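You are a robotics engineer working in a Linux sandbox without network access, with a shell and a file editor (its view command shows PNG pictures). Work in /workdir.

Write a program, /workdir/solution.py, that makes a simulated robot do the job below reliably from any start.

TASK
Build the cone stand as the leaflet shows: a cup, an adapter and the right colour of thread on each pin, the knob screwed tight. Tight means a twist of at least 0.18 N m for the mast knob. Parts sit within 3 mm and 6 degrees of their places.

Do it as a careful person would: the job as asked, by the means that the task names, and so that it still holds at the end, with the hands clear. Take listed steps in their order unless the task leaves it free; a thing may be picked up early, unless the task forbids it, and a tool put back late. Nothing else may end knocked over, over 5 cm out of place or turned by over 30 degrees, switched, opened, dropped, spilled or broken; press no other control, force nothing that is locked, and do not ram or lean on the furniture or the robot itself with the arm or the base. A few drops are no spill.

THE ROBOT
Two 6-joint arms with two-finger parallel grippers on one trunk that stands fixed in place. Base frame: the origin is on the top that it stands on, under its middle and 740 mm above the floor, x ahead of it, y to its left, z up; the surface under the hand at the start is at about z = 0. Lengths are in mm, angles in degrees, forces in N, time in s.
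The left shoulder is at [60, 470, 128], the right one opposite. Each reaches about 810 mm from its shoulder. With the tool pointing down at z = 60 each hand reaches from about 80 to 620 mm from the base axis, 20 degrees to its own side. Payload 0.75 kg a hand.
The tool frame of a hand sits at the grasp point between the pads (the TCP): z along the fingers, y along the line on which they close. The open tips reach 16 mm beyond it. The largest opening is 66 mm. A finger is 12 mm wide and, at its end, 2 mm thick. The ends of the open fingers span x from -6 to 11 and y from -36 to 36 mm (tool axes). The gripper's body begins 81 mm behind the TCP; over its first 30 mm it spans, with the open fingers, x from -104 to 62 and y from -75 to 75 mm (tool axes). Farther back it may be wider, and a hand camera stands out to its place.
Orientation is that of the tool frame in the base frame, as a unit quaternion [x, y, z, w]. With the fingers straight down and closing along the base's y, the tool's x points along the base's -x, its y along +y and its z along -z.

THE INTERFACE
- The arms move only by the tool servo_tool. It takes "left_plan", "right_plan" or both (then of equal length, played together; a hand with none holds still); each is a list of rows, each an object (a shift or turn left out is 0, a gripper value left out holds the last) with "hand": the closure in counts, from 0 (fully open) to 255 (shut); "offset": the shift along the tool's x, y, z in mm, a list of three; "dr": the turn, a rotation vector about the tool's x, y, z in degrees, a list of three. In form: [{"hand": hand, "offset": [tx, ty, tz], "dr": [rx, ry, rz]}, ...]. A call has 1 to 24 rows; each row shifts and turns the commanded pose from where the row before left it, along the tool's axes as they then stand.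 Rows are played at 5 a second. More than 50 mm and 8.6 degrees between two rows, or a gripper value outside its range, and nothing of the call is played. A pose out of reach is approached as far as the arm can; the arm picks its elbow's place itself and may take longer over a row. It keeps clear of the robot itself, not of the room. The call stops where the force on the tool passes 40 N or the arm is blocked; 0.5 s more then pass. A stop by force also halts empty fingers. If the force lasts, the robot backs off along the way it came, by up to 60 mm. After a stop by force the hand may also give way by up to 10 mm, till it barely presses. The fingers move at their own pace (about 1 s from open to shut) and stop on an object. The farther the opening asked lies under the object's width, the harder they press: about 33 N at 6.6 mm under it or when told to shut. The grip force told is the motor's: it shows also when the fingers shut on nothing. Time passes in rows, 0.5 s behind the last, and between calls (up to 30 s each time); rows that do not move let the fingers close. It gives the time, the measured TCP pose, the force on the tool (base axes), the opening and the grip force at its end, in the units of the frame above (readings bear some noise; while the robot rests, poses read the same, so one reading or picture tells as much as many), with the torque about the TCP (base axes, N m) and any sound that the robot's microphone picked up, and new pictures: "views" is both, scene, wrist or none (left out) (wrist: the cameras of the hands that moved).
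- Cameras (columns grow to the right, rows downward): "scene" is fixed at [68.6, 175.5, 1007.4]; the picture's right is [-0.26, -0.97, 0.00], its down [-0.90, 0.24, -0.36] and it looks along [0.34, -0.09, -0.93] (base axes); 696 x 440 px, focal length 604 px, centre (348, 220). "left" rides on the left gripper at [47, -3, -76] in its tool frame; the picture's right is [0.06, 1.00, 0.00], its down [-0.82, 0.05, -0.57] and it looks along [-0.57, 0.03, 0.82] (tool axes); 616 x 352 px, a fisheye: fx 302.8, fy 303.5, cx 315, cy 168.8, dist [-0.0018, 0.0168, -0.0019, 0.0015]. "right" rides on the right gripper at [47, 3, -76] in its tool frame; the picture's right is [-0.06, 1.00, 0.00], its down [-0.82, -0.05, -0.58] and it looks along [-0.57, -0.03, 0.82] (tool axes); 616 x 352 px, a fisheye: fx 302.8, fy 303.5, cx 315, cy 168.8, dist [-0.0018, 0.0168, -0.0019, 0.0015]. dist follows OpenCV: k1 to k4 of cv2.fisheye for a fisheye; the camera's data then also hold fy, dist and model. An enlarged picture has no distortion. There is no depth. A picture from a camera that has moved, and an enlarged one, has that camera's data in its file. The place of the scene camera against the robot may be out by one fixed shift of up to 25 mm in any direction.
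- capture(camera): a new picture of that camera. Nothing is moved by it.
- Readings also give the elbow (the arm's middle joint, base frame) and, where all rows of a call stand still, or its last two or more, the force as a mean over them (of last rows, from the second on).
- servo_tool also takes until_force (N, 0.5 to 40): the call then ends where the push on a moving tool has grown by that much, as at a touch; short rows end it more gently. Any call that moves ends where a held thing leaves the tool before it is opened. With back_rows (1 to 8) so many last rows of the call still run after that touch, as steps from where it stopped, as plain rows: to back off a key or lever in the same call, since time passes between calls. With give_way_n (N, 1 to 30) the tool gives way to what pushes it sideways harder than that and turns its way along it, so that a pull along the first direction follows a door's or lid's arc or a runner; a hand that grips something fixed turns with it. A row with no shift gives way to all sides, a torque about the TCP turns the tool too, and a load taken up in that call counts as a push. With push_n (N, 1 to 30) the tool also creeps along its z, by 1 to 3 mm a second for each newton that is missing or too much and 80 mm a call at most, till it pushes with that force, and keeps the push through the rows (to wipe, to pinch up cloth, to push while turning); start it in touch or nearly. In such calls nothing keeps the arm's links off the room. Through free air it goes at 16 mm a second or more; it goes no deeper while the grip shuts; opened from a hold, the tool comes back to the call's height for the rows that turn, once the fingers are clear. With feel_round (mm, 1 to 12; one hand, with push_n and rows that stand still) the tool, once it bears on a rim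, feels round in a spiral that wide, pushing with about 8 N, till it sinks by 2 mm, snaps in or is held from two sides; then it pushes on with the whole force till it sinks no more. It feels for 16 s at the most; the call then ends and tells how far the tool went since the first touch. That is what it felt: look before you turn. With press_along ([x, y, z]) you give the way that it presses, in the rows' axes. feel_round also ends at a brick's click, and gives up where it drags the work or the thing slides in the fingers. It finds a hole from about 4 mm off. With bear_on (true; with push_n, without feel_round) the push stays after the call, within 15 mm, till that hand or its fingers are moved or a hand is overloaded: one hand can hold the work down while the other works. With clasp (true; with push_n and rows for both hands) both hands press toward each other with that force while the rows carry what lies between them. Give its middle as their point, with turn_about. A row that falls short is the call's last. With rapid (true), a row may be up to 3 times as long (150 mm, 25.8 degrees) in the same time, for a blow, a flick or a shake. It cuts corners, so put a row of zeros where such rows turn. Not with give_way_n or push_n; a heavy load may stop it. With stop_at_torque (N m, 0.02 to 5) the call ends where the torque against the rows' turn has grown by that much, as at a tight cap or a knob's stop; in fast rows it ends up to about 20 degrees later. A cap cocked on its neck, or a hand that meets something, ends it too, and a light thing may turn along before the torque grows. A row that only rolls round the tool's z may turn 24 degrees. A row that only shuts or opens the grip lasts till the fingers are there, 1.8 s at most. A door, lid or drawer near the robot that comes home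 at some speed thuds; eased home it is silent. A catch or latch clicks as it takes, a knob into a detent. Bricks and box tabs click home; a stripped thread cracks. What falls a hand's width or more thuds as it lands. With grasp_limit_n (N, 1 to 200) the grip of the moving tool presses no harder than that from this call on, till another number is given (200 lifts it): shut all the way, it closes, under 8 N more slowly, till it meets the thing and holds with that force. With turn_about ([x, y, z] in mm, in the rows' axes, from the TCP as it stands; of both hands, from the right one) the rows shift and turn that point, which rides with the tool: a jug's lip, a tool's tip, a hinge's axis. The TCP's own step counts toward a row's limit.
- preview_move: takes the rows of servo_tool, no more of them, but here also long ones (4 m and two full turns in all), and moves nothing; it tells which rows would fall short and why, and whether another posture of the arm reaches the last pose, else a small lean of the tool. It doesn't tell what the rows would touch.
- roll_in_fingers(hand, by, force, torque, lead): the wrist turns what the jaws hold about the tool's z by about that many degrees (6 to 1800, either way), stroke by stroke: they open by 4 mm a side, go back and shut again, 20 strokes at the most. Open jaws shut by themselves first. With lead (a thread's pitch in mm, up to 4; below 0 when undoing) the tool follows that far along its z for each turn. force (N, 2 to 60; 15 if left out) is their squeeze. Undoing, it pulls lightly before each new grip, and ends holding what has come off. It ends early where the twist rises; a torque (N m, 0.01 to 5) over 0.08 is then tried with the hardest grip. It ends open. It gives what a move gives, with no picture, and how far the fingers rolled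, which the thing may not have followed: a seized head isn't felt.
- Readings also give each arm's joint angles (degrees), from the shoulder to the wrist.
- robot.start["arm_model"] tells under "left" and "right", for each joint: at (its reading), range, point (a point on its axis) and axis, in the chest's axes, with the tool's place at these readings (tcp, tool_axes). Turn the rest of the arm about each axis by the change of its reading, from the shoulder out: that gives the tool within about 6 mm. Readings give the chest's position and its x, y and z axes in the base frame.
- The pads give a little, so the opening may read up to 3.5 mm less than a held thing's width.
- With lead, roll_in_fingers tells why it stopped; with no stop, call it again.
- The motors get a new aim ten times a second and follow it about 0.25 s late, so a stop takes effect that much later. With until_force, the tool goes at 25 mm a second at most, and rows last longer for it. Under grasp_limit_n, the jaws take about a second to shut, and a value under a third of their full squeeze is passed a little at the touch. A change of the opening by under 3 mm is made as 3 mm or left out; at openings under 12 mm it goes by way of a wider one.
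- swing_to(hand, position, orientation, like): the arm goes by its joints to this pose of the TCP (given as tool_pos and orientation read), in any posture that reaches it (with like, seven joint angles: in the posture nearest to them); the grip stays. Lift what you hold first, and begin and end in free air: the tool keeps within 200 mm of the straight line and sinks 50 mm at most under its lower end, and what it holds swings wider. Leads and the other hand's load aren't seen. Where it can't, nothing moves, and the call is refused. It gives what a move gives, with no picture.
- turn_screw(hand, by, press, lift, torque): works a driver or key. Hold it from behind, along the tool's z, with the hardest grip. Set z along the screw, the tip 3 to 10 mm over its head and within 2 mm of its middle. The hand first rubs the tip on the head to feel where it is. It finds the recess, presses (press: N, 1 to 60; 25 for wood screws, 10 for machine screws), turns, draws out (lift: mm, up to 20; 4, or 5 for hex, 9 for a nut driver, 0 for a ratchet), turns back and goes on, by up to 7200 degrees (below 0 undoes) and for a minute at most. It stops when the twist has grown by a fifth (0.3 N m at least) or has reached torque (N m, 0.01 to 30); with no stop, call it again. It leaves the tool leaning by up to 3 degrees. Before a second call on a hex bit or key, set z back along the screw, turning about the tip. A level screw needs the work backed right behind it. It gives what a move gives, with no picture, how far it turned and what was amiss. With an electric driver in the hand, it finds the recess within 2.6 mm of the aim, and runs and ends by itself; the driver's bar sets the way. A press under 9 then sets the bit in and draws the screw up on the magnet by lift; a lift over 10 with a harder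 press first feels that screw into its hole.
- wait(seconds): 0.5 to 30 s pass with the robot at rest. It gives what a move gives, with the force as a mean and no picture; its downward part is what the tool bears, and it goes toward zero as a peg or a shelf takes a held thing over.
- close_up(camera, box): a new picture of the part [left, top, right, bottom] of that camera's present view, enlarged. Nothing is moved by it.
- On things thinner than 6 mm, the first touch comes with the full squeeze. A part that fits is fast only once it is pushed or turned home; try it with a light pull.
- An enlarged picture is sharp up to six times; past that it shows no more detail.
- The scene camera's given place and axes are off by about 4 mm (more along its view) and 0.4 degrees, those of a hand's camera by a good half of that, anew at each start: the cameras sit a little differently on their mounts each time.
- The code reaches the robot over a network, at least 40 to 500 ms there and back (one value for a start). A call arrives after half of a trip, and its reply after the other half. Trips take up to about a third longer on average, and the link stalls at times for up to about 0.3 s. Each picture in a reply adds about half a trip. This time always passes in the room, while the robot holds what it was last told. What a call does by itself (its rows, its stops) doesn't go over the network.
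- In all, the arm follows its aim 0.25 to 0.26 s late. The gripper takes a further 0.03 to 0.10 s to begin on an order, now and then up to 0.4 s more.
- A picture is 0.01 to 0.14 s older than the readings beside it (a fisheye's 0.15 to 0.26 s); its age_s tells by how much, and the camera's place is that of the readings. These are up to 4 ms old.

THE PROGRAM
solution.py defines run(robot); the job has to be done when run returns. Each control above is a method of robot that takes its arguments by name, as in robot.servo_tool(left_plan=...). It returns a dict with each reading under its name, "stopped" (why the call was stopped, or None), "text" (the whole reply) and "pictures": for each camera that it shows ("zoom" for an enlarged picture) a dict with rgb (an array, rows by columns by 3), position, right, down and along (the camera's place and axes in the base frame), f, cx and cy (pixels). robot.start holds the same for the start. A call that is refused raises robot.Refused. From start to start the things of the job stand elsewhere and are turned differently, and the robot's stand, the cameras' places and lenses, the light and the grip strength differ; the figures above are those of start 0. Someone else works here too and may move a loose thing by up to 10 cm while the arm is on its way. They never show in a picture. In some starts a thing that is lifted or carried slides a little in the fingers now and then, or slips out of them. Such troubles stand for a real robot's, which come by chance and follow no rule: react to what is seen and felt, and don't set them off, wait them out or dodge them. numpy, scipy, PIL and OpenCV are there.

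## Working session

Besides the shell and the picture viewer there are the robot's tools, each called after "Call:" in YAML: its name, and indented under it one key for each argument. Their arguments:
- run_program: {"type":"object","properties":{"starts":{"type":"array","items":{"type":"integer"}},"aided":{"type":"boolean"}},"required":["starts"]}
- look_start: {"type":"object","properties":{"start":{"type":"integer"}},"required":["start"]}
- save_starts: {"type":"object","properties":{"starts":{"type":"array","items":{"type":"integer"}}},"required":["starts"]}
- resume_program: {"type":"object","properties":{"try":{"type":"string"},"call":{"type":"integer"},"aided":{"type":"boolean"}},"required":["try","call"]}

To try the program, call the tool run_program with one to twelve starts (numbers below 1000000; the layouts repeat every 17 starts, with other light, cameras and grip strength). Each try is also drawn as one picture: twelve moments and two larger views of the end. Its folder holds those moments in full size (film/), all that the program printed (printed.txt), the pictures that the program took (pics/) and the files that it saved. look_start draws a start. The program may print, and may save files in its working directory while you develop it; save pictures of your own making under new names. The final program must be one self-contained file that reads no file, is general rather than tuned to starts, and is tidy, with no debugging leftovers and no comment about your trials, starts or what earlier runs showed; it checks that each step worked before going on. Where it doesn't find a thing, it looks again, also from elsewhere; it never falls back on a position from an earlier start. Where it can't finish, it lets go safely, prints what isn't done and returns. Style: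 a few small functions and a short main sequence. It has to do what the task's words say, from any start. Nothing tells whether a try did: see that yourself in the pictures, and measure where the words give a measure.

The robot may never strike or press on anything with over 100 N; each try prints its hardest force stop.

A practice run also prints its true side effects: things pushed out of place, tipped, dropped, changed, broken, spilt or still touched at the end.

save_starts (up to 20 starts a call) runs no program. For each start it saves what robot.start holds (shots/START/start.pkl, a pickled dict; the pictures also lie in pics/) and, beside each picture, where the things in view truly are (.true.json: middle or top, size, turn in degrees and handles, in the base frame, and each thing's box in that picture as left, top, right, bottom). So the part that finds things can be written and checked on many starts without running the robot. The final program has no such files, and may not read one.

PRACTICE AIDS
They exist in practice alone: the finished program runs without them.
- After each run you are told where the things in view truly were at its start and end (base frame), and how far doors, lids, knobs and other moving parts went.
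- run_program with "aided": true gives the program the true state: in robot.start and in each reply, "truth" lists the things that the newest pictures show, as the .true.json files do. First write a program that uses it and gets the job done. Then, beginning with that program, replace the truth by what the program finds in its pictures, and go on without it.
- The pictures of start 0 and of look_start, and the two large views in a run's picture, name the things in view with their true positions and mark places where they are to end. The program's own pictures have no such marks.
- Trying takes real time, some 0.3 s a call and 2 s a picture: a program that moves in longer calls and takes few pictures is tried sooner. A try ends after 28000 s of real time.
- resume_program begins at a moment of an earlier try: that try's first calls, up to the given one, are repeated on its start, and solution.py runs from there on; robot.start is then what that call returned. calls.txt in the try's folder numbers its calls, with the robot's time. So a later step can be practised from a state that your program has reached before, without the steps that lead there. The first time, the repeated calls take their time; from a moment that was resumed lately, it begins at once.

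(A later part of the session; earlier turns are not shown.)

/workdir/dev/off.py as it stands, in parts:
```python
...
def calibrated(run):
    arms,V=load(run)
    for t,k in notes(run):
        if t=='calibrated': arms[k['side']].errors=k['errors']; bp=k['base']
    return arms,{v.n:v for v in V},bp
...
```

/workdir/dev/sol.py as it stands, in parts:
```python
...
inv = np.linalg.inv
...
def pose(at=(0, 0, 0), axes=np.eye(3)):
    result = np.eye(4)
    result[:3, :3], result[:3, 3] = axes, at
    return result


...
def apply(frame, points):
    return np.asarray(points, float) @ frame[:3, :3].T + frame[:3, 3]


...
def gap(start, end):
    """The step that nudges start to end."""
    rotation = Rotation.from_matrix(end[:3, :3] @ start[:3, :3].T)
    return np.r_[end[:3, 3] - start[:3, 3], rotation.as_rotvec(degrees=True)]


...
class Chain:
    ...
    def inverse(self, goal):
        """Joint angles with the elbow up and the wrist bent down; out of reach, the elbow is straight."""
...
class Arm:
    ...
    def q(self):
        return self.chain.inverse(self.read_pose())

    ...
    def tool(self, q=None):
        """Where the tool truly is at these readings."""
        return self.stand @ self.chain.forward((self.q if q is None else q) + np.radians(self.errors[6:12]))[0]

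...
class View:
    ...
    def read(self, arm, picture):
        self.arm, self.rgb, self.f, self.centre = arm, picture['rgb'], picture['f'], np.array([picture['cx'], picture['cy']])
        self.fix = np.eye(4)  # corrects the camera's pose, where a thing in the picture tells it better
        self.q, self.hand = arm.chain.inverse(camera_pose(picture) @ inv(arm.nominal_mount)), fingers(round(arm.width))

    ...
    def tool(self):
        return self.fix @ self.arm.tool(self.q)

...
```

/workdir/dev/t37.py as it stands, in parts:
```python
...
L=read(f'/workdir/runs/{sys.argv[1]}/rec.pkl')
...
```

```bash
cd /workdir/dev; cat t37.py; cat > t43.py <<'E'
from off import *
run=sys.argv[1]; n0,n1=int(sys.argv[2]),int(sys.argv[3])
arms,V,bp=calibrated(run); a=arms['left']; L=read(f'/workdir/runs/{run}/rec.pkl'); n=0; knob=None
for name,k,r in L[1:]:
    if name=='note:fit' and k['kind']=='knob': knob=k['end']
    if name.startswith('note'): continue
    n=r.get('n',n+1)
    if n0<=n<=n1 and 'left_tool_pos' in r:
        a.reply=r; t=a.tool()
        print(n,name[:6],'knob in tool',apply(inv(t),apply(knob,10*Z)),'d',(t[:3,3]-knob[:3,3]),'tilt',(inv(t)@knob)[:2,2]*57.3,'roll %.0f'%np.degrees(a.q[5]),'elbow %.0f'%np.degrees(a.q[2]),'w',r['left_grip_width'],'f',r['left_finger_force'],'F',np.array(r['left_contact_force'])@t[:3,:3],'tw %.2f'%a.twist,(r['stopped'] or '')[25:60])
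E
python3 t43.py 031_start137 556 662
```

```text
from off import *
arms,V,bp=calibrated(sys.argv[1]); a=arms['left']
L=read(f'/workdir/runs/{sys.argv[1]}/rec.pkl')
print(a.errors, np.degrees(a.chain.low),np.degrees(a.chain.high)); P=a.chain.points; print(P, norm(P[2]-P[1]),norm(P[4]-P[2]))
for n,k,r in L:
    if r and 'left_tool_pos' in r and int(sys.argv[2])<=r.get('n',0)<=int(sys.argv[3]):
        a.reply=r; q=a.q; rows=k.get('left_plan') or []
        print(r['n'],n[:5],len(rows),'L' if rows or k.get('hand')=='left' else '-',np.array(r['left_joint angles'])[[0,1,3,4,5,6]],None if q is None else np.degrees(q).round(1),None if q is None else a.tool()[:3,3].round(1), None if q is None else '%.1f'%np.degrees(np.arccos(-a.tool()[2,2])),np.array(r['left_contact_force']),r['left_grip_width'],'%.2f'%a.twist,(r['stopped'] or '')[:30], 'SHORT' if 'short' in r['text'] or 'reach' in r['text'] else '')
556 servo_ knob in tool [-0.08 -0.21 24.08] d [-0.11 -0.15 34.08] tilt [0.28 0.07] roll -162 elbow 65 w 53.9 f 0.0 F [-1.48 -0.48 -0.41] tw 0.02 
557 servo_ knob in tool [-0.05 -0.42 24.09] d [-0.44 -0.15 34.08] tilt [ 0.26 -0.1 ] roll 162 elbow 65 w 53.9 f 0.1 F [-0.94  0.09  0.9 ] tw 0.03 
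559 servo_ knob in tool [-1.28  0.2  10.15] d [ 0.74 -1.02 20.16] tilt [0.23 0.06] roll 162 elbow 68 w 53.9 f 0.2 F [ 2.6  -1.16 -0.59] tw -0.02 
560 servo_ knob in tool [-1.08  0.48 11.31] d [ 0.85 -0.71 21.32] tilt [ 0.36 -0.15] roll 162 elbow 68 w 53.9 f 0.1 F [ 2.37 -1.16  0.82] tw 0.04 
561 servo_ knob in tool [-0.37  0.23 11.65] d [ 0.36 -0.21 21.65] tilt [ 0.17 -0.04] roll 162 elbow 68 w 53.9 f 0.1 F [-0.09  0.4   0.5 ] tw 0.00 
562 servo_ knob in tool [-0.24  0.19 12.05] d [ 0.26 -0.11 22.05] tilt [ 0.17 -0.04] roll 162 elbow 68 w 24.9 f 13.1 F [0.49 0.36 0.6 ] tw 0.01 
563 servo_ knob in tool [ 0.01 -1.14 10.98] d [ 0.3  -0.98 20.99] tilt [0.21 0.68] roll -115 elbow 69 w 24.6 f 11.8 F [ 0.48  1.36 -1.38] tw -0.19 and): the torque grew by the amount
564 servo_ knob in tool [ 0.21  0.17 10.83] d [-0.3   0.12 20.83] tilt [0.17 0.31] roll -114 elbow 69 w 54.6 f 0.0 F [-0.94 -2.38  1.29] tw -0.02 
565 swing_ knob in tool [ 0.05 -0.31 17.09] d [-0.06 -0.15 27.09] tilt [0.21 0.67] roll -114 elbow 68 w 54.6 f 0.1 F [-2.06 -3.13  2.66] tw 0.00 
566 servo_ knob in tool [-0.44 -1.36 28.84] d [ 0.81 -1.06 38.84] tilt [0.08 0.18] roll -115 elbow 64 w 54.6 f 0.1 F [-0.03  0.09 -0.2 ] tw 0.04 
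567 servo_ knob in tool [-3.07 -0.09 28.99] d [ 1.17 -2.49 39.02] tilt [0.64 0.08] roll 161 elbow 64 w 54.6 f 0.1 F [ 0.91 -0.45 -1.49] tw -0.01 
569 servo_ knob in tool [-3.24  0.42 14.96] d [ 1.76 -2.62 24.99] tilt [0.49 0.05] roll 161 elbow 67 w 54.6 f 0.0 F [0.19 1.21 0.5 ] tw 0.02 
570 servo_ knob in tool [-2.98  0.33 15.66] d [ 1.56 -2.41 25.69] tilt [0.49 0.05] roll 161 elbow 67 w 54.6 f 0.0 F [-1.13 -0.44  1.49] tw -0.01 
571 servo_ knob in tool [-3.16  0.63 17.44] d [ 1.87 -2.41 27.47] tilt [ 0.59 -0.01] roll 161 elbow 66 w 54.6 f 0.1 F [ 0.31 -0.63 -0.3 ] tw 0.01 
572 servo_ knob in tool [-3.27  0.61 17.52] d [ 1.87 -2.5  27.55] tilt [ 0.69 -0.07] roll 161 elbow 66 w 54.6 f 0.1 F [ 1.66 -0.87 -0.98] tw 0.03 
573 servo_ knob in tool [-2.76  0.34 16.66] d [ 1.47 -2.21 26.69] tilt [0.49 0.05] roll 161 elbow 67 w 54.6 f 0.1 F [1.88 0.25 0.22] tw 0.04 
574 servo_ knob in tool [-3.1   0.53 15.94] d [ 1.76 -2.41 25.97] tilt [ 0.59 -0.01] roll 161 elbow 67 w 54.6 f 0.1 F [-1.3  -0.08  0.49] tw 0.00 
575 servo_ knob in tool [-3.3   0.68 15.61] d [ 1.96 -2.52 25.65] tilt [ 0.69 -0.07] roll 161 elbow 67 w 54.6 f 0.0 F [1.21 0.93 0.61] tw -0.00 
576 servo_ knob in tool [-3.31  0.68 16.01] d [ 1.96 -2.51 26.05] tilt [ 0.69 -0.07] roll 161 elbow 67 w 54.6 f 0.1 F [ 2.64 -0.61 -0.67] tw 0.03 
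577 servo_ knob in tool [-1.68  0.02 16.01] d [ 0.76 -1.41 26.02] tilt [0.3  0.17] roll 161 elbow 67 w 24.6 f 21.1 F [-0.65  2.02 -0.4 ] tw 0.04 
578 servo_ knob in tool [-2.05  0.78 16.18] d [ 1.46 -1.51 26.19] tilt [ 0.34 -0.06] roll 158 elbow 67 w 24.9 f 21.1 F [0.83 0.35 0.7 ] tw 0.22 
579 servo_ knob in tool [-2.02  0.91 16.17] d [ 1.46 -1.52 26.19] tilt [ 0.43 -0.03] roll 154 elbow 67 w 24.9 f 20.8 F [0.03 0.54 0.1 ] tw 0.22 
580 servo_ knob in tool [-2.2   1.19 16.16] d [ 1.66 -1.72 26.18] tilt [ 0.44 -0.1 ] roll 150 elbow 67 w 24.9 f 21.6 F [-0.52  0.79 -0.31] tw 0.18 
581 servo_ knob in tool [-1.74  1.1  16.28] d [ 1.36 -1.41 26.29] tilt [ 0.37 -0.1 ] roll 146 elbow 67 w 24.9 f 20.9 F [ 0.59  0.72 -2.4 ] tw 0.16 
582 servo_ knob in tool [-2.11  1.46 16.37] d [ 1.65 -1.81 26.39] tilt [ 0.47 -0.09] roll 142 elbow 67 w 24.9 f 21.3 F [-0.35  1.27  0.2 ] tw 0.21 
583 servo_ knob in tool [-1.75  1.28 16.3 ] d [ 1.35 -1.61 26.31] tilt [ 0.31 -0.02] roll 138 elbow 67 w 24.9 f 20.8 F [-0.79  1.97  0.3 ] tw 0.23 
584 servo_ knob in tool [-2.33  1.45 16.36] d [ 1.35 -2.21 26.39] tilt [ 0.57 -0.18] roll 134 elbow 67 w 24.9 f 21.2 F [-0.68  0.62 -0.61] tw 0.14 
585 servo_ knob in tool [-2.64  1.41 16.48] d [ 1.15 -2.6  26.51] tilt [ 0.57 -0.11] roll 130 elbow 67 w 24.6 f 21.3 F [ 1.9  -0.28 -1.98] tw 0.17 
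586 servo_ knob in tool [-2.64  1.02 16.5 ] d [ 0.55 -2.68 26.52] tilt [ 0.34 -0.11] roll 126 elbow 66 w 23.8 f 20.7 F [-0.81  0.64  0.69] tw 0.06 
587 servo_ knob in tool [-3.56  1.76 16.56] d [ 0.85 -3.68 26.61] tilt [ 0.67 -0.24] roll 122 elbow 66 w 23.3 f 21.3 F [ 1.45 -0.87 -1.48] tw 0.15 
588 servo_ knob in tool [-3.99  1.79 16.54] d [ 0.45 -4.16 26.59] tilt [ 0.56 -0.42] roll 118 elbow 66 w 23.1 f 20.1 F [ 1.2  -0.59 -1.68] tw 0.16 
589 servo_ knob in tool [-11.4    0.56  16.77] d [ -3.53 -10.45  27.03] tilt [ 1.3  -0.65] roll 116 elbow 66 w 0.0 f 14.2 F [ 2.81 -1.17 -1.82] tw 0.01 nd): the held thing left the tool; 
590 servo_ knob in tool [-11.02   0.12  16.7 ] d [-3.73 -9.96 26.95] tilt [ 1.33 -0.48] roll 116 elbow 66 w 53.9 f 0.1 F [0.03 0.74 1.19] tw 0.00 
591 swing_ knob in tool [-12.5    0.56  21.26] d [ -3.9  -11.22  31.62] tilt [ 1.69 -0.79] roll 116 elbow 66 w 53.9 f 0.1 F [-1.06  2.64  0.43] tw -0.02 
592 servo_ knob in tool [-1.55  2.41 32.97] d [ 1.35 -1.89 43.02] tilt [ 0.48 -0.84] roll 114 elbow 63 w 53.9 f 0.0 F [-0.34 -0.63 -0.79] tw -0.01 
593 servo_ knob in tool [-2.8   0.59 32.78] d [ 1.47 -1.81 42.82] tilt [ 0.94 -0.1 ] roll 161 elbow 63 w 53.9 f 0.0 F [ 0.47 -0.9  -1.69] tw -0.00 
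595 servo_ knob in tool [-3.27  0.18 16.52] d [ 1.53 -2.69 26.55] tilt [0.66 0.09] roll 161 elbow 67 w 53.9 f 0.0 F [ 0.44 -0.68 -0.4 ] tw 0.03 
596 servo_ knob in tool [-3.4   0.17 17.89] d [ 1.54 -2.78 27.94] tilt [0.76 0.03] roll 161 elbow 66 w 53.9 f 0.1 F [ 0.65 -1.35  0.21] tw 0.02 
597 servo_ knob in tool [-3.8   0.36 18.55] d [ 1.84 -2.98 28.61] tilt [1.01 0.01] roll 161 elbow 66 w 53.9 f 0.0 F [ 1.56 -0.47 -0.27] tw 0.01 
598 servo_ knob in tool [-3.09  0.05 16.22] d [ 1.32 -2.59 26.25] tilt [0.66 0.09] roll 161 elbow 67 w 53.9 f 0.1 F [ 1.25 -0.06 -0.09] tw 0.01 
599 servo_ knob in tool [-3.02  0.11 16.  ] d [ 1.32 -2.49 26.04] tilt [0.76 0.03] roll 161 elbow 67 w 53.9 f 0.0 F [-0.86 -0.08  0.49] tw 0.04 
600 servo_ knob in tool [-3.52  0.26 17.55] d [ 1.63 -2.79 27.61] tilt [1.02 0.01] roll 161 elbow 67 w 53.9 f 0.1 F [-1.35  0.69  0.78] tw 0.04 
601 servo_ knob in tool [-3.61  0.22 17.65] d [ 1.63 -2.88 27.71] tilt [1.02 0.01] roll 161 elbow 67 w 53.9 f 0.0 F [-0.03  0.54 -0.2 ] tw -0.03 
602 servo_ knob in tool [-2.82  0.39 17.68] d [ 1.44 -2.18 27.71] tilt [ 0.8  -0.13] roll 161 elbow 67 w 53.9 f 0.1 F [-1.44  0.65  1.38] tw 0.02 
603 servo_ knob in tool [-3.12  0.5  17.65] d [ 1.64 -2.38 27.7 ] tilt [ 0.89 -0.19] roll 161 elbow 67 w 24.6 f 12.0 F [-0.65  0.9  -0.21] tw 0.01 
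604 servo_ knob in tool [-10.71   2.08  17.27] d [-6.37 -8.4  27.5 ] tilt [ 1.15 -0.63] roll 89 elbow 67 w 0.0 f 16.6 F [-0.17 -1.42 -1.49] tw -0.00 nd): the held thing left the tool; 
605 servo_ knob in tool [-9.5   2.34 17.51] d [-5.37 -7.81 27.68] tilt [ 0.89 -0.61] roll 88 elbow 67 w 53.9 f 0.1 F [-0.44  0.32  1.69] tw -0.00 
606 swing_ knob in tool [-10.53   3.81  21.96] d [-5.24 -9.28 32.23] tilt [ 1.11 -1.15] roll 88 elbow 66 w 53.9 f 0.0 F [-0.06  2.3   1.65] tw 0.06 
607 servo_ knob in tool [-1.52  2.26 28.37] d [ 0.38 -2.46 38.4 ] tilt [ 0.32 -0.38] roll 87 elbow 64 w 53.9 f 0.0 F [0.6  2.32 1.79] tw -0.02 
608 servo_ knob in tool [-3.69  0.29 28.79] d [ 1.71 -2.9  38.83] tilt [ 0.68 -0.08] roll 162 elbow 64 w 53.9 f 0.0 F [ 1.48 -0.27 -0.48] tw -0.02 
610 servo_ knob in tool [-4.66  0.65 15.1 ] d [ 2.53 -3.72 25.17] tilt [ 0.85 -0.03] roll 161 elbow 67 w 53.9 f 0.0 F [ 0.69  0.22 -0.89] tw 0.03 
611 servo_ knob in tool [-2.86  0.28 15.27] d [ 1.43 -2.31 25.3 ] tilt [ 0.59 -0.01] roll 161 elbow 67 w 53.9 f 0.0 F [-0.81  0.5   1.19] tw -0.02 
612 servo_ knob in tool [-2.5   0.23 15.67] d [ 1.23 -2.01 25.7 ] tilt [ 0.59 -0.01] roll 161 elbow 67 w 53.9 f 0.0 F [-1.12  0.23  0.89] tw 0.04 
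613 servo_ knob in tool [-2.55  0.32 15.77] d [ 1.33 -2.01 25.8 ] tilt [ 0.59 -0.01] roll 161 elbow 67 w 53.9 f 0.1 F [0.13 0.18 1.  ] tw 0.01 
614 servo_ knob in tool [-3.19  0.59 17.15] d [ 1.84 -2.41 27.18] tilt [0.75 0.03] roll 161 elbow 66 w 53.9 f 0.1 F [ 0.19  0.54 -0.4 ] tw 0.02 
615 servo_ knob in tool [-3.41  0.58 17.8 ] d [ 1.85 -2.6  27.85] tilt [ 0.89 -0.19] roll 161 elbow 67 w 53.9 f 0.0 F [-1.31  0.15  0.78] tw -0.00 
616 servo_ knob in tool [-3.37  0.49 17.9 ] d [ 1.75 -2.6  27.95] tilt [ 0.89 -0.19] roll 161 elbow 67 w 53.9 f 0.0 F [0.94 0.13 0.01] tw 0.01 
617 servo_ knob in tool [-3.02  0.46 17.85] d [ 1.64 -2.31 27.88] tilt [0.75 0.03] roll 161 elbow 66 w 53.9 f 0.0 F [-2.65  0.83  1.87] tw -0.02 
618 servo_ knob in tool [-3.27  0.48 17.92] d [ 1.74 -2.5  27.97] tilt [ 0.85 -0.03] roll 161 elbow 66 w 24.4 f 21.3 F [-1.08  0.82  0.68] tw 0.02 
619 servo_ knob in tool [-3.3   1.3  17.81] d [ 2.34 -2.32 27.86] tilt [ 0.86 -0.11] roll 158 elbow 66 w 24.4 f 20.7 F [-0.35  0.83  0.19] tw 0.06 
620 servo_ knob in tool [-3.08  1.46 17.81] d [ 2.24 -2.21 27.86] tilt [ 0.87 -0.19] roll 154 elbow 66 w 24.4 f 20.9 F [-2.41  1.18 -0.24] tw 0.12 
621 servo_ knob in tool [-2.53  2.1  17.81] d [ 2.53 -1.72 27.86] tilt [ 0.72 -0.3 ] roll 150 elbow 66 w 24.4 f 21.2 F [-1.19  0.2  -0.12] tw 0.20 
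622 servo_ knob in tool [-2.22  1.96 17.84] d [ 2.23 -1.62 27.87] tilt [ 0.72 -0.22] roll 146 elbow 66 w 24.6 f 21.2 F [-0.39 -0.07 -0.  ] tw 0.15 
623 servo_ knob in tool [-2.58  2.06 17.93] d [ 2.23 -2.11 27.97] tilt [ 0.72 -0.31] roll 142 elbow 66 w 24.2 f 21.2 F [-0.33  0.26 -0.51] tw 0.16 
624 servo_ knob in tool [-2.53  2.25 18.02] d [ 2.23 -2.21 28.06] tilt [ 0.73 -0.41] roll 138 elbow 66 w 24.2 f 20.7 F [ 0.01 -0.1  -0.4 ] tw 0.17 
625 servo_ knob in tool [-3.01  2.4  17.91] d [ 2.23 -2.8  27.97] tilt [ 0.81 -0.42] roll 134 elbow 66 w 24.2 f 20.8 F [ 1.61  0.17 -0.18] tw 0.17 
626 servo_ knob in tool [-2.63  2.29 17.93] d [ 1.92 -2.6  27.97] tilt [ 0.73 -0.44] roll 130 elbow 66 w 24.2 f 21.6 F [-0.18  1.42  0.39] tw 0.17 
627 servo_ knob in tool [-3.31  2.13 17.92] d [ 1.43 -3.38 27.97] tilt [ 0.72 -0.55] roll 126 elbow 66 w 23.5 f 21.1 F [-0.31  1.78  0.28] tw 0.08 
628 servo_ knob in tool [-3.38  2.18 17.93] d [ 1.23 -3.57 27.98] tilt [ 0.63 -0.56] roll 122 elbow 66 w 23.3 f 21.2 F [ 0.52  0.9  -0.2 ] tw 0.16 
629 servo_ knob in tool [-10.02   0.52  18.13] d [-2.75 -9.26 28.33] tilt [ 1.18 -0.68] roll 118 elbow 66 w 0.0 f 16.8 F [ 1.96 -0.98 -2.85] tw 0.01 nd): the held thing left the tool; 
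630 servo_ knob in tool [-8.65  0.1  18.31] d [-2.75 -7.95 28.42] tilt [ 0.77 -0.7 ] roll 118 elbow 66 w 53.9 f 0.1 F [-0.54  0.6  -0.11] tw -0.02 
631 swing_ knob in tool [-9.75  0.85 23.66] d [-2.51 -8.93 33.87] tilt [ 1.2  -1.09] roll 118 elbow 65 w 53.9 f 0.1 F [-0.49  3.45  1.83] tw 0.00 
632 servo_ knob in tool [-2.68  3.03 30.12] d [ 1.9  -3.02 40.19] tilt [ 0.82 -0.55] roll 117 elbow 63 w 53.9 f 0.0 F [ 0.4  -0.34  0.81] tw -0.04 
633 servo_ knob in tool [-3.12  1.44 30.11] d [ 2.42 -1.84 40.15] tilt [ 0.79 -0.13] roll 161 elbow 64 w 53.9 f 0.0 F [ 0.18 -0.81 -0.5 ] tw -0.01 
635 servo_ knob in tool [-4.74  1.22 15.05] d [ 3.03 -3.55 25.13] tilt [ 0.89 -0.19] roll 161 elbow 67 w 53.9 f 0.0 F [ 0.77 -0.41 -0.99] tw 0.03 
636 servo_ knob in tool [-3.93  1.01 15.41] d [ 2.53 -2.95 25.46] tilt [ 0.7  -0.07] roll 161 elbow 66 w 53.9 f 0.1 F [ 0.03 -0.31  0.5 ] tw 0.02 
637 servo_ knob in tool [-3.15  0.85 15.02] d [ 2.03 -2.34 25.05] tilt [ 0.64 -0.17] roll 161 elbow 67 w 53.9 f 0.1 F [-1.14  0.02  1.89] tw 0.04 
638 servo_ knob in tool [-3.21  0.2  15.45] d [ 1.53 -2.64 25.48] tilt [0.66 0.09] roll 161 elbow 67 w 53.9 f 0.1 F [-0.4   0.36  0.2 ] tw 0.02 
639 servo_ knob in tool [-2.37  0.65 15.75] d [ 1.53 -1.74 25.77] tilt [ 0.54 -0.11] roll 161 elbow 67 w 53.9 f 0.1 F [-1.53  0.6   1.89] tw 0.02 
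640 servo_ knob in tool [-3.29  0.09 16.03] d [ 1.43 -2.74 26.07] tilt [0.76 0.03] roll 161 elbow 67 w 53.9 f 0.1 F [-0.59  0.05  0.49] tw 0.04 
641 servo_ knob in tool [-4.01  0.36 15.97] d [ 1.93 -3.24 26.04] tilt [ 0.95 -0.09] roll 161 elbow 67 w 53.9 f 0.1 F [ 2.11 -0.43 -1.07] tw 0.02 
642 servo_ knob in tool [-3.84  0.23 16.48] d [ 1.74 -3.13 26.54] tilt [ 0.95 -0.09] roll 161 elbow 67 w 53.9 f 0.0 F [-0.82 -0.62  0.59] tw -0.00 
643 servo_ knob in tool [-3.23  0.16 16.41] d [ 1.44 -2.64 26.45] tilt [ 0.86 -0.03] roll 161 elbow 67 w 25.1 f 12.1 F [-1.3   0.6   0.58] tw 0.05 
644 servo_ knob in tool [-10.04   3.35  17.36] d [-6.66 -7.75 27.58] tilt [ 1.13 -0.51] roll 77 elbow 66 w 0.0 f 16.6 F [ 0.23 -1.88 -1.78] tw 0.04 nd): the held thing left the tool; 
645 servo_ knob in tool [-10.19   2.33  17.33] d [-7.35 -7.03 27.5 ] tilt [ 0.93 -0.22] roll 77 elbow 66 w 54.1 f 0.1 F [1.   0.84 1.11] tw 0.03 
646 swing_ knob in tool [-10.71   4.44  23.89] d [-6.81 -8.78 34.12] tilt [ 0.89 -0.94] roll 77 elbow 65 w 54.1 f 0.1 F [0.47 3.69 1.45] tw 0.01 
647 servo_ knob in tool [ 0.91  5.27 28.44] d [ 3.18 -3.72 38.52] tilt [-0.17 -0.92] roll 76 elbow 63 w 54.1 f 0.1 F [-0.68 -2.99 -1.65] tw -0.02 
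648 servo_ knob in tool [-4.97  0.87 28.5 ] d [ 2.81 -3.76 38.56] tilt [0.75 0.02] roll 161 elbow 63 w 54.1 f 0.0 F [ 1.56 -0.68  0.02] tw -0.03 
650 servo_ knob in tool [-2.95  1.21 14.83] d [ 2.29 -2.02 24.85] tilt [ 0.54 -0.11] roll 161 elbow 67 w 54.1 f 0.0 F [-0.72  0.55  1.19] tw -0.02 
651 servo_ knob in tool [-3.02  0.62 15.64] d [ 1.8  -2.31 25.67] tilt [ 0.6  -0.01] roll 161 elbow 67 w 54.1 f 0.0 F [-1.79  0.7   1.48] tw -0.01 
652 servo_ knob in tool [-2.78  0.54 15.52] d [ 1.6  -2.11 25.55] tilt [ 0.7  -0.07] roll 161 elbow 67 w 54.1 f 0.0 F [-2.61  0.08  1.37] tw 0.03 
653 servo_ knob in tool [-2.41  0.53 16.12] d [ 1.41 -1.81 26.14] tilt [ 0.64 -0.17] roll 161 elbow 67 w 54.1 f 0.0 F [-1.07  0.82  0.59] tw 0.01 
654 servo_ knob in tool [-2.46  0.62 16.72] d [ 1.51 -1.8  26.74] tilt [ 0.64 -0.17] roll 161 elbow 67 w 54.1 f 0.1 F [-2.61  0.53  1.67] tw 0.04 
655 servo_ knob in tool [-2.82  0.68 17.51] d [ 1.71 -2.1  27.54] tilt [ 0.64 -0.17] roll 161 elbow 67 w 54.1 f 0.0 F [-0.8   0.05 -0.31] tw 0.03 
656 servo_ knob in tool [-2.17  0.53 18.24] d [ 1.32 -1.59 28.26] tilt [ 0.54 -0.11] roll 161 elbow 66 w 54.1 f 0.1 F [-3.13  0.71  0.87] tw 0.01 
657 servo_ knob in tool [-3.62  1.17 18.73] d [ 2.42 -2.5  28.8 ] tilt [ 0.99 -0.25] roll 161 elbow 66 w 54.1 f 0.2 F [-0.94  0.1   0.38] tw -0.00 
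658 servo_ knob in tool [-3.92  1.51 18.8 ] d [ 2.82 -2.6  28.88] tilt [ 1.09 -0.31] roll 161 elbow 66 w 23.5 f 21.0 F [-0.63 -0.08  0.19] tw -0.00 
659 servo_ knob in tool [-3.84  2.34 18.76] d [ 3.32 -2.4  28.85] tilt [ 1.13 -0.55] roll 158 elbow 66 w 23.3 f 21.1 F [ 0.89 -1.29 -2.27] tw 0.14 
660 servo_ knob in tool [-4.12  2.53 18.85] d [ 3.41 -2.81 28.95] tilt [ 1.19 -0.55] roll 154 elbow 66 w 23.3 f 21.1 F [ 1.49 -0.27 -1.87] tw 0.17 
661 servo_ knob in tool [-6.41  0.66 18.89] d [ 1.92 -5.57 29.07] tilt [ 1.65 -0.43] roll 149 elbow 66 w 12.5 f 3.3 F [ 4.03 -1.04  1.72] tw 0.03 
662 servo_ knob in tool [-5.67 -0.14 18.79] d [ 1.02 -5.16 28.91] tilt [ 1.31 -0.31] roll 149 elbow 66 w 53.9 f 0.1 F [ 1.45 -0.37 -0.87] tw 0.01 
```

```bash
cd /workdir/dev; cat > t44.py <<'E'
from off import *
import glob
for d in sorted(glob.glob('/workdir/runs/031_*')):
    run=d.split('/')[-1]
    arms,V,bp=calibrated(run); L=read(f'/workdir/runs/{run}/rec.pkl'); n=0; prev=None; print(run)
    for name,k,r in L[1:]:
        if name.startswith('note') or 'left_tool_pos' not in r: continue
        if name=='swing_to':
            s=k['hand']; a=arms[s]; P=lambda r: pose(r[s+'_tool_pos'],Rotation.from_quat(r[s+'_orientation']).as_matrix())
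            G=pose(k['position'],Rotation.from_quat(k['orientation']).as_matrix())
            if prev: 
                q0,qg,q1=[np.degrees(a.chain.inverse(x)) for x in (P(prev),G,P(r))]
                print('  ',r['n'],s[0],'asked',gap(P(prev),G)[:3],'got',gap(P(prev),P(r))[:3],'joints asked',qg-q0,'got',q1-q0,'dt %.1f'%(r['time']-prev['time']))
        prev=r
E
python3 t44.py | cut -c1-210 | awk '/^031/{c=0} c++<9'
```

```text
031_start131
   3 l asked [-0.38  0.53 13.63] got [-0.6  0.8  0.6] joints asked [-0.   -1.24 -0.6   0.    0.01 -0.  ] got [-0.01 -0.1   0.05  0.03  0.21 -0.  ] dt 0.9
   127 l asked [ 4.7  -1.48  6.27] got [ 0.5 -0.2  0.2] joints asked [-0.01 -0.7  -0.46  0.   -0.17  0.  ] got [-0.03  0.   -0.06  0.08 -0.05 -0.15] dt 0.9
   234 l asked [ 2.21 -1.61  7.68] got [-1.1  0.6  0.1] joints asked [ 0.   -0.96 -0.51  0.08  0.24  0.03] got [-0.   -0.02 -0.   -0.    0.37 -0.04] dt 0.9
   308 l asked [ 0.59 -2.49 10.58] got [ 0.2 -0.5  0.6] joints asked [-0.01 -1.24 -0.31  0.07  0.01 -0.01] got [ 0.04 -0.1   0.02 -0.1  -0.16  0.22] dt 18.6
   415 r asked [1.34 0.56 3.3 ] got [0. 0. 0.] joints asked [-0.02  0.   -0.63  0.08  0.07 -0.  ] got [0. 0. 0. 0. 0. 0.] dt 1.0
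   510 r asked [1.34 2.48 9.83] got [0.1 0.3 0. ] joints asked [-0.13 -0.96 -0.51  0.08 -0.09 -0.11] got [-0.05  0.01 -0.01  0.1  -0.07 -0.08] dt 1.0
   512 l asked [ 0.12 -0.19  4.23] got [-0.7  0.2 -0.1] joints asked [-0.08 -0.38 -0.57  0.12  0.17 -0.28] got [-0.03  0.01  0.01  0.03  0.21 -0.02] dt 0.9
   675 l asked [ 0.4  -0.01 13.11] got [ 1.2 -1.   0.5] joints asked [-0.07 -1.01 -0.7   0.1  -0.27 -0.05] got [-0.01 -0.   -0.01  0.02 -0.46  0.  ] dt 0.9
031_start132
   3 l asked [ 0.04 -0.05 11.23] got [0.5 0.4 0. ] joints asked [ 0.   -1.06 -0.61  0.    0.01  0.  ] got [-0.01  0.01 -0.02 -0.16  0.02 -0.02] dt 0.9
   51 l asked [ 3.72 -1.14  7.35] got [-0.5  0.2  0. ] joints asked [-0.03 -0.91 -0.35 -0.02 -0.02  0.01] got [ 0.01  0.   -0.   -0.02  0.17  0.02] dt 0.9
   235 r asked [1.7  0.34 4.01] got [0. 0. 0.] joints asked [-0.08 -0.09 -0.7   0.05  0.03 -0.07] got [0. 0. 0. 0. 0. 0.] dt 1.0
   552 l asked [ 0.98 -1.07 15.45] got [-0.6 -0.7  3.7] joints asked [-0.04 -0.78 -1.75  0.1   0.66 -0.1 ] got [ 0.02 -0.01 -0.7   0.21  0.57 -0.01] dt 0.8
   599 l asked [ 1.04 -1.24 15.82] got [-0.4  0.   2.7] joints asked [-0.04 -0.82 -1.75  0.1   0.51 -0.09] got [-0.03  0.02 -0.55  0.16  0.54 -0.06] dt 0.9
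   604 r asked [ 0.84  0.1  16.55] got [-0.9 -0.3 -0.2] joints asked [-0.07 -1.13 -0.55  0.46  0.03 -0.02] got [-0.01 -0.05  0.08 -0.1   0.21  0.3 ] dt 0.9
   612 r asked [ 1.   -1.24 14.55] got [ 0.1 -0.3 -0.1] joints asked [-0.06 -0.98 -0.61 -0.34 -0.09 -0.  ] got [ 0.06 -0.    0.06 -0.28  0.08  0.27] dt 0.9
   615 l asked [-1.19  1.17 15.22] got [-0.6  0.   3.1] joints asked [-0.04 -0.84 -1.71  0.1   0.5  -0.09] got [-0.03 -0.09 -0.49  0.19  0.27  0.01] dt 0.9
031_start133
   3 l asked [-0.1   0.13 12.15] got [-0.2  0.2  0. ] joints asked [-0.   -1.13 -0.61 -0.    0.01 -0.  ] got [-0.    0.07 -0.1   0.02  0.19 -0.  ] dt 0.8
   144 l asked [ 4.96 -3.13  7.13] got [-0.1  0.   0.1] joints asked [ 0.17 -0.51 -0.97  0.07  0.11  0.25] got [ 0.01 -0.03  0.01 -0.    0.02  0.01] dt 0.9
   252 r asked [1.62 0.33 3.67] got [ 0.   0.  -0.1] joints asked [-0.04 -0.07 -0.64  0.   -0.02 -0.03] got [-0.   -0.    0.02 -0.   -0.02 -0.  ] dt 0.9
   592 l asked [ 0.47  1.92 10.2 ] got [ 0.9 -0.3 -1.5] joints asked [-0.19 -1.24 -0.08 -0.05 -0.25 -0.23] got [-0.05 -0.02  0.32 -0.02 -0.53 -0.06] dt 0.9
   636 l asked [ 0.71  1.81 10.52] got [0.  0.1 0. ] joints asked [-0.2  -1.17 -0.24 -0.05 -0.14 -0.24] got [-0.01 -0.01  0.02  0.   -0.01 -0.12] dt 0.8
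   641 r asked [ 0.4  -0.42 16.82] got [ 0.2  0.  -0.5] joints asked [-0.06 -1.26 -0.39  0.49  0.01 -0.1 ] got [ 0.05 -0.01  0.12  0.22 -0.23  0.04] dt 0.8
   649 r asked [ 0.56 -1.66 14.79] got [-0.1  0.4 -0.1] joints asked [-0.05 -1.15 -0.43 -0.26 -0.16 -0.06] got [ 0.02  0.08 -0.09 -0.01  0.02  0.01] dt 0.9
   653 l asked [-0.46  2.99 10.45] got [0. 0. 0.] joints asked [-0.2  -1.19 -0.22 -0.06 -0.14 -0.24] got [0. 0. 0. 0. 0. 0.] dt 0.9
031_start134
   3 l asked [-1.03  1.55 15.67] got [ 0.6 -0.7 -2.4] joints asked [-0.   -1.42 -0.55  0.    0.   -0.  ] got [-0.05 -0.01  0.52  0.1  -0.45 -0.  ] dt 0.8
   471 l asked [-3.16  2.08 12.96] got [0.  0.1 0. ] joints asked [ 0.18 -1.07 -0.84  0.06  0.11  0.09] got [-0.01 -0.05  0.08  0.   -0.04  0.  ] dt 1.3
   489 r asked [2.09 0.87 3.41] got [0.2 0.  0. ] joints asked [-0.01 -0.   -0.66  0.05 -0.12  0.11] got [-0.02  0.04 -0.02 -0.   -0.01 -0.02] dt 0.8
   507 l asked [ 1.48 -4.16 10.73] got [-0.2  0.4  0. ] joints asked [ 0.05 -0.81 -0.82  0.13  0.07  0.1 ] got [-0.02 -0.01  0.    0.03  0.13 -0.1 ] dt 1.1
   522 r asked [0.94 0.56 3.79] got [0. 0. 0.] joints asked [ 0.   -0.28 -0.55  0.06 -0.03  0.01] got [0. 0. 0. 0. 0. 0.] dt 0.8
   557 l asked [ 1.62 -3.75  8.81] got [0.1 0.4 0.1] joints asked [ 0.07 -0.7  -0.64 -0.22  0.06  0.1 ] got [ 0.05  0.01  0.02 -0.2   0.16  0.27] dt 1.4
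   572 r asked [0.68 0.61 4.08] got [-0.2  0.   0.1] joints asked [ 0.04 -0.28 -0.6   0.06  0.09  0.02] got [ 0.    0.04 -0.05  0.02  0.12 -0.  ] dt 0.9
   645 r asked [-0.43  1.67  3.44] got [0. 0. 0.] joints asked [ 0.09 -0.68 -0.33 -0.03  0.37  0.05] got [0. 0. 0. 0. 0. 0.] dt 0.9
031_start135
   3 l asked [-0.86  1.12 11.86] got [-0.5  1.  -0.1] joints asked [-0.   -1.13 -0.6  -0.    0.01 -0.  ] got [-0.04 -0.    0.03  0.04  0.29 -0.03] dt 1.0
   538 l asked [-1.67 -1.35 14.39] got [-1.1  0.9  0.2] joints asked [ 0.28 -0.93 -1.36 -0.02  0.73  0.18] got [ 0.06 -0.   -0.04 -0.1   0.44  0.07] dt 1.0
   578 l asked [-1.77 -1.23 13.58] got [-0.9  1.1  0.5] joints asked [ 0.28 -0.95 -1.2  -0.02  0.57  0.18] got [-0.04 -0.05 -0.01  0.04  0.39 -0.02] dt 1.0
   583 r asked [ 1.1  -1.19 16.06] got [-0.2  0.   0. ] joints asked [-0.2  -1.23 -0.42  0.2   0.14 -0.1 ] got [ 0.02 -0.03  0.04  0.02 -0.02 -0.02] dt 1.0
   591 r asked [ 1.49 -1.5  14.01] got [-0.1  0.6  0.4] joints asked [-0.18 -1.06 -0.46 -0.17 -0.27 -0.12] got [-0.02  0.04 -0.13  0.14 -0.07 -0.19] dt 1.1
   595 l asked [-3.62  0.65 13.03] got [-1.5  1.   2.1] joints asked [ 0.28 -0.96 -1.16 -0.02  0.57  0.18] got [ 0.06 -0.03 -0.38 -0.03  0.66 -0.02] dt 1.0
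031_start136
   3 l asked [ 0.19 -0.23 10.39] got [-0.4  0.6 -0.1] joints asked [-0.   -0.99 -0.61 -0.    0.01 -0.  ] got [-0.02  0.08 -0.09  0.03  0.33 -0.02] dt 0.9
   534 l asked [-0.74  0.2  12.43] got [-0.9 -0.5  0.2] joints asked [-0.05 -1.07 -0.77  0.22  0.3   0.12] got [ 0.01 -0.04  0.03  0.26  0.04  0.15] dt 0.9
   579 l asked [-0.65  0.15 12.24] got [-1.2 -0.5  0.2] joints asked [-0.06 -1.08 -0.71  0.23  0.19  0.11] got [ 0.03  0.08 -0.14  0.28  0.3  -0.04] dt 0.9
   584 r asked [ 1.58 -0.34 18.19] got [-0.1  0.   0.1] joints asked [-0.19 -1.17 -0.76  0.27  0.2  -0.17] got [-0.01  0.01  0.    0.06  0.06 -0.12] dt 0.8
   592 r asked [ 1.83 -1.85 14.97] got [ 0.2 -0.3 -0.1] joints asked [-0.18 -0.98 -0.79 -0.1   0.15 -0.13] got [ 0.01  0.02 -0.02 -0.1   0.13  0.12] dt 0.9
   596 l asked [-2.16  1.68 11.98] got [-1.3  0.8  0.6] joints asked [-0.06 -1.1  -0.69  0.23  0.19  0.11] got [ 0.08 -0.05 -0.04 -0.08  0.4   0.06] dt 0.9
031_start137
   3 l asked [ 0.12 -0.15 10.82] got [-0.7  0.4  0.1] joints asked [-0.   -1.03 -0.61 -0.    0.01 -0.  ] got [ 0.03 -0.04  0.04  0.02  0.16  0.03] dt 1.0
   123 l asked [ 5.1  -1.42  9.87] got [0.1 0.  0.1] joints asked [ 0.13 -1.   -0.5  -0.01 -0.12  0.16] got [-0.    0.01 -0.03  0.    0.03 -0.  ] dt 0.9
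   250 r asked [1.13 0.36 3.26] got [0. 0. 0.] joints asked [ 0.01 -0.2  -0.5   0.01 -0.05  0.04] got [0. 0. 0. 0. 0. 0.] dt 1.0
   565 l asked [ 1.31 -1.58 15.46] got [ 0.2 -0.3  6.3] joints asked [-0.06 -0.57 -2.06  0.18  0.88 -0.37] got [-0.04 -0.07 -1.09  0.1   0.81 -0.06] dt 1.0
   591 l asked [ 1.32 -1.75 15.97] got [-0.2 -1.3  4.7] joints asked [-0.06 -0.62 -2.05  0.19  0.71 -0.36] got [ 0.05 -0.05 -0.82  0.18  0.43  0.06] dt 1.0
   606 l asked [ 1.74 -2.14 15.92] got [ 0.1 -1.5  4.6] joints asked [-0.06 -0.62 -2.04  0.19  0.54 -0.32] got [ 0.02 -0.04 -0.8   0.22  0.31 -0.22] dt 1.0
   631 l asked [ 2.02 -2.17 16.32] got [ 0.2 -1.   5.5] joints asked [-0.06 -0.66 -2.05  0.14  0.45 -0.29] got [-0.02 -0.1  -0.89  0.19  0.43 -0.02] dt 1.0
   646 l asked [ 2.11 -2.44 16.19] got [ 0.5 -1.8  6.7] joints asked [-0.05 -0.66 -2.04  0.15  0.38 -0.26] got [ 0.06 -0.02 -1.24  0.11  0.54  0.05] dt 1.0
031_start138
   3 l asked [ 0.15 -0.19 10.6 ] got [-0.8  0.6 -0.2] joints asked [ 0.   -1.01 -0.61  0.    0.01  0.  ] got [ 0.03 -0.09  0.16  0.02  0.08  0.03] dt 1.1
   73 l asked [ 4.52 -0.81 10.83] got [-0.4  0.2  0. ] joints asked [-0.04 -1.09 -0.51 -0.06  0.08  0.05] got [-0.    0.02 -0.03 -0.02  0.18  0.01] dt 1.2
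   267 r asked [1.24 0.21 3.27] got [0. 0. 0.] joints asked [-0.08 -0.17 -0.51  0.05 -0.05 -0.13] got [0. 0. 0. 0. 0. 0.] dt 1.3
   574 l asked [-0.84  0.36 10.98] got [ 0.  -0.1  0. ] joints asked [ 0.04 -1.08 -0.45  0.02  0.1  -0.05] got [ 0.01  0.02 -0.02 -0.    0.01  0.01] dt 1.2
   614 l asked [-0.82  0.29 10.73] got [-0.1  0.1  0.1] joints asked [ 0.04 -1.07 -0.43  0.02  0.05 -0.05] got [ 0.04  0.03 -0.06 -0.09  0.1  -0.08] dt 1.1
   619 r asked [-1.18  1.05 15.37] got [1.6 0.  0. ] joints asked [ 0.14 -1.08 -0.49  0.38  0.03  0.01] got [ 0.02 -0.01 -0.05 -0.08 -0.5   0.07] dt 1.3
   627 r asked [-0.62 -0.55 13.41] got [ 0.  -0.1 -0.1] joints asked [ 0.09 -0.94 -0.54 -0.25 -0.14 -0.07] got [-0.   -0.02  0.05 -0.01 -0.02  0.02] dt 1.3
   630 l asked [-2.    1.53 10.6 ] got [0. 0. 0.] joints asked [ 0.04 -1.09 -0.41  0.03  0.05 -0.05] got [0. 0. 0. 0. 0. 0.] dt 1.3
031_start140
   3 l asked [-1.01  1.84 11.98] got [-0.3  1.   1.5] joints asked [ 0.   -1.15 -0.58 -0.    0.01  0.  ] got [-0.05  0.01 -0.32  0.05  0.46 -0.03] dt 0.9
   47 l asked [ 3.55 -2.14  7.18] got [0. 0. 0.] joints asked [ 0.08 -0.7  -0.56  0.09 -0.11  0.12] got [0. 0. 0. 0. 0. 0.] dt 0.9
   245 r asked [1.69 0.53 4.22] got [ 0.1  0.  -0.1] joints asked [ 0.01 -0.11 -0.72  0.02 -0.   -0.11] got [-0.01  0.09 -0.04  0.01  0.07 -0.01] dt 1.0
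   550 l asked [ 0.97 -1.27 12.95] got [0.8 0.  1.2] joints asked [ 0.09 -0.78 -1.26 -0.17  0.24  0.01] got [ 0.01  0.05 -0.29 -0.2   0.12  0.01] dt 0.8
   592 l asked [ 0.62 -1.11 12.29] got [-0.1  0.   1. ] joints asked [ 0.11 -0.78 -1.15 -0.17  0.22  0.03] got [ 0.01  0.01 -0.2  -0.    0.2   0.  ] dt 0.8
   597 r asked [-0.44  0.43 16.24] got [ 0.  -0.1 -0.2] joints asked [ 0.03 -1.11 -0.58  0.26  0.09  0.04] got [-0.   -0.01 -0.01 -0.17 -0.02  0.13] dt 0.8
   605 r asked [ 0.12 -0.7  14.81] got [0.  0.1 0.2] joints asked [ 0.02 -0.99 -0.63 -0.3  -0.15  0.03] got [-0.06 -0.02 -0.04  0.23 -0.06 -0.15] dt 0.9
   608 l asked [-1.02  0.6  11.93] got [-0.4  1.   1.9] joints asked [ 0.11 -0.8  -1.12 -0.16  0.21  0.03] got [ 0.02 -0.08 -0.25 -0.18  0.35  0.07] dt 0.9
031_start141
   3 l asked [-0.82  1.11 13.09] got [ 0.1 -0.2  0.3] joints asked [-0.   -1.22 -0.59 -0.    0.01 -0.  ] got [ 0.04  0.02 -0.09 -0.09  0.    0.02] dt 0.8
   633 l asked [-1.34 -0.02 14.44] got [-0.9  1.5  0.3] joints asked [ 0.12 -1.27 -0.85  0.01  0.34  0.14] got [-0.1  -0.06  0.03  0.1   0.43 -0.08] dt 0.8
   658 l asked [-1.44  0.14 14.2 ] got [-1.2  1.3  0.2] joints asked [ 0.11 -1.29 -0.79  0.02  0.3   0.13] got [-0.02 -0.11  0.13  0.02  0.35 -0.01] dt 0.8
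   663 r asked [ 0.52 -0.2  14.  ] got [0.1 0.  0.1] joints asked [-0.04 -1.05 -0.26  0.67 -0.08 -0.11] got [ 0.   -0.01  0.03  0.1  -0.04 -0.02] dt 0.7
   671 r asked [ 0.56 -0.8  12.07] got [ 0.   0.  -0.1] joints asked [-0.03 -0.9  -0.36 -0.35 -0.27 -0.06] got [ 0.03  0.06 -0.08 -0.04  0.14 -0.01] dt 0.8
   675 l asked [-3.19  1.89 13.9 ] got [-0.9  1.4  1.7] joints asked [ 0.11 -1.31 -0.76  0.02  0.3   0.13] got [-0.02 -0.07 -0.24 -0.06  0.54 -0.18] dt 0.9
031_start142
   3 l asked [ 0.27 -0.32  9.78] got [-0.1  0.1  0.1] joints asked [ 0.   -0.94 -0.61 -0.    0.01  0.  ] got [ 0.   -0.03  0.02  0.    0.01  0.  ] dt 0.8
   393 l asked [ 2.24 -4.84  8.63] got [0.1 0.1 1.8] joints asked [ 0.01 -0.61 -1.23  0.09  0.69  0.12] got [-0.01  0.01 -0.31 -0.02  0.57 -0.01] dt 0.8
   413 r asked [1.57 0.45 3.85] got [0. 0. 0.] joints asked [-0.02 -0.11 -0.67  0.03 -0.   -0.03] got [0. 0. 0. 0. 0. 0.] dt 1.1
   417 l asked [ 3.1  -4.   12.44] got [0.5 1.1 0.4] joints asked [-0.01 -0.65 -1.1  -0.23  0.42  0.09] got [-0.02 -0.02 -0.01  0.12  0.31 -0.03] dt 0.7
   444 r asked [1.66 0.37 3.74] got [ 0.2  0.  -0.2] joints asked [ 0.   -0.1  -0.65 -0.02 -0.03 -0.  ] got [-0.01  0.03  0.02 -0.   -0.05 -0.02] dt 1.2
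   448 l asked [ 2.39 -3.11 11.4 ] got [ 0.1 -0.1  0.1] joints asked [ 0.   -0.75 -0.8  -0.31  0.33  0.1 ] got [-0.01  0.01 -0.04  0.03 -0.   -0.04] dt 0.7
   475 r asked [1.5  0.39 3.64] got [0. 0. 0.] joints asked [-0.   -0.11 -0.63 -0.    0.   -0.03] got [-0.01  0.08 -0.05  0.01  0.09 -0.01] dt 1.1
   479 l asked [ 2.03 -2.65 10.92] got [0.1 0.  0.1] joints asked [-0.01 -0.82 -0.64 -0.35  0.23  0.03] got [-0.01 -0.01  0.11 -0.39 -0.02  0.39] dt 0.8
031_start143
   3 l asked [-0.67  0.83 10.54] got [0.  0.1 0.1] joints asked [-0.   -1.02 -0.6   0.    0.01 -0.  ] got [-0.01 -0.01 -0.   -0.    0.01 -0.01] dt 0.9
   282 l asked [ 2.2  -2.24 11.19] got [0.  0.8 0. ] joints asked [-0.17 -1.04 -0.65 -0.04  0.17 -0.1 ] got [-0.03 -0.04  0.05 -0.02  0.15 -0.02] dt 0.8
   404 r asked [1.14 0.27 2.78] got [0. 0. 0.] joints asked [-0.06 -0.17 -0.42  0.05 -0.1   0.02] got [0. 0. 0. 0. 0. 0.] dt 1.3
   627 l asked [ 0.16 -0.69 11.63] got [-0.5  0.6  0.2] joints asked [ 0.04 -0.83 -0.97  0.02  0.25  0.14] got [ 0.01  0.03 -0.08 -0.04  0.31  0.  ] dt 0.9
   653 l asked [ 0.02 -0.47 10.89] got [-0.2  0.2  0. ] joints asked [ 0.03 -0.81 -0.86  0.02  0.2   0.14] got [-0.   -0.06  0.1  -0.   -0.03 -0.  ] dt 0.8
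   658 r asked [-0.16  0.64 17.64] got [0.1 0.1 0.4] joints asked [ 0.05 -1.18 -0.61  0.52  0.02 -0.05] got [ 0.01 -0.02 -0.02  0.05 -0.04  0.06] dt 0.8
   666 r asked [ 0.14 -1.03 14.71] got [-0.2  0.  -0.1] joints asked [ 0.02 -1.01 -0.64 -0.25 -0.02 -0.06] got [ 0.01 -0.02  0.04  0.04 -0.04 -0.11] dt 0.9
   669 l asked [-1.39  0.94 10.63] got [0. 0. 0.] joints asked [ 0.03 -0.83 -0.83  0.02  0.2   0.14] got [0. 0. 0. 0. 0. 0.] dt 0.9
```

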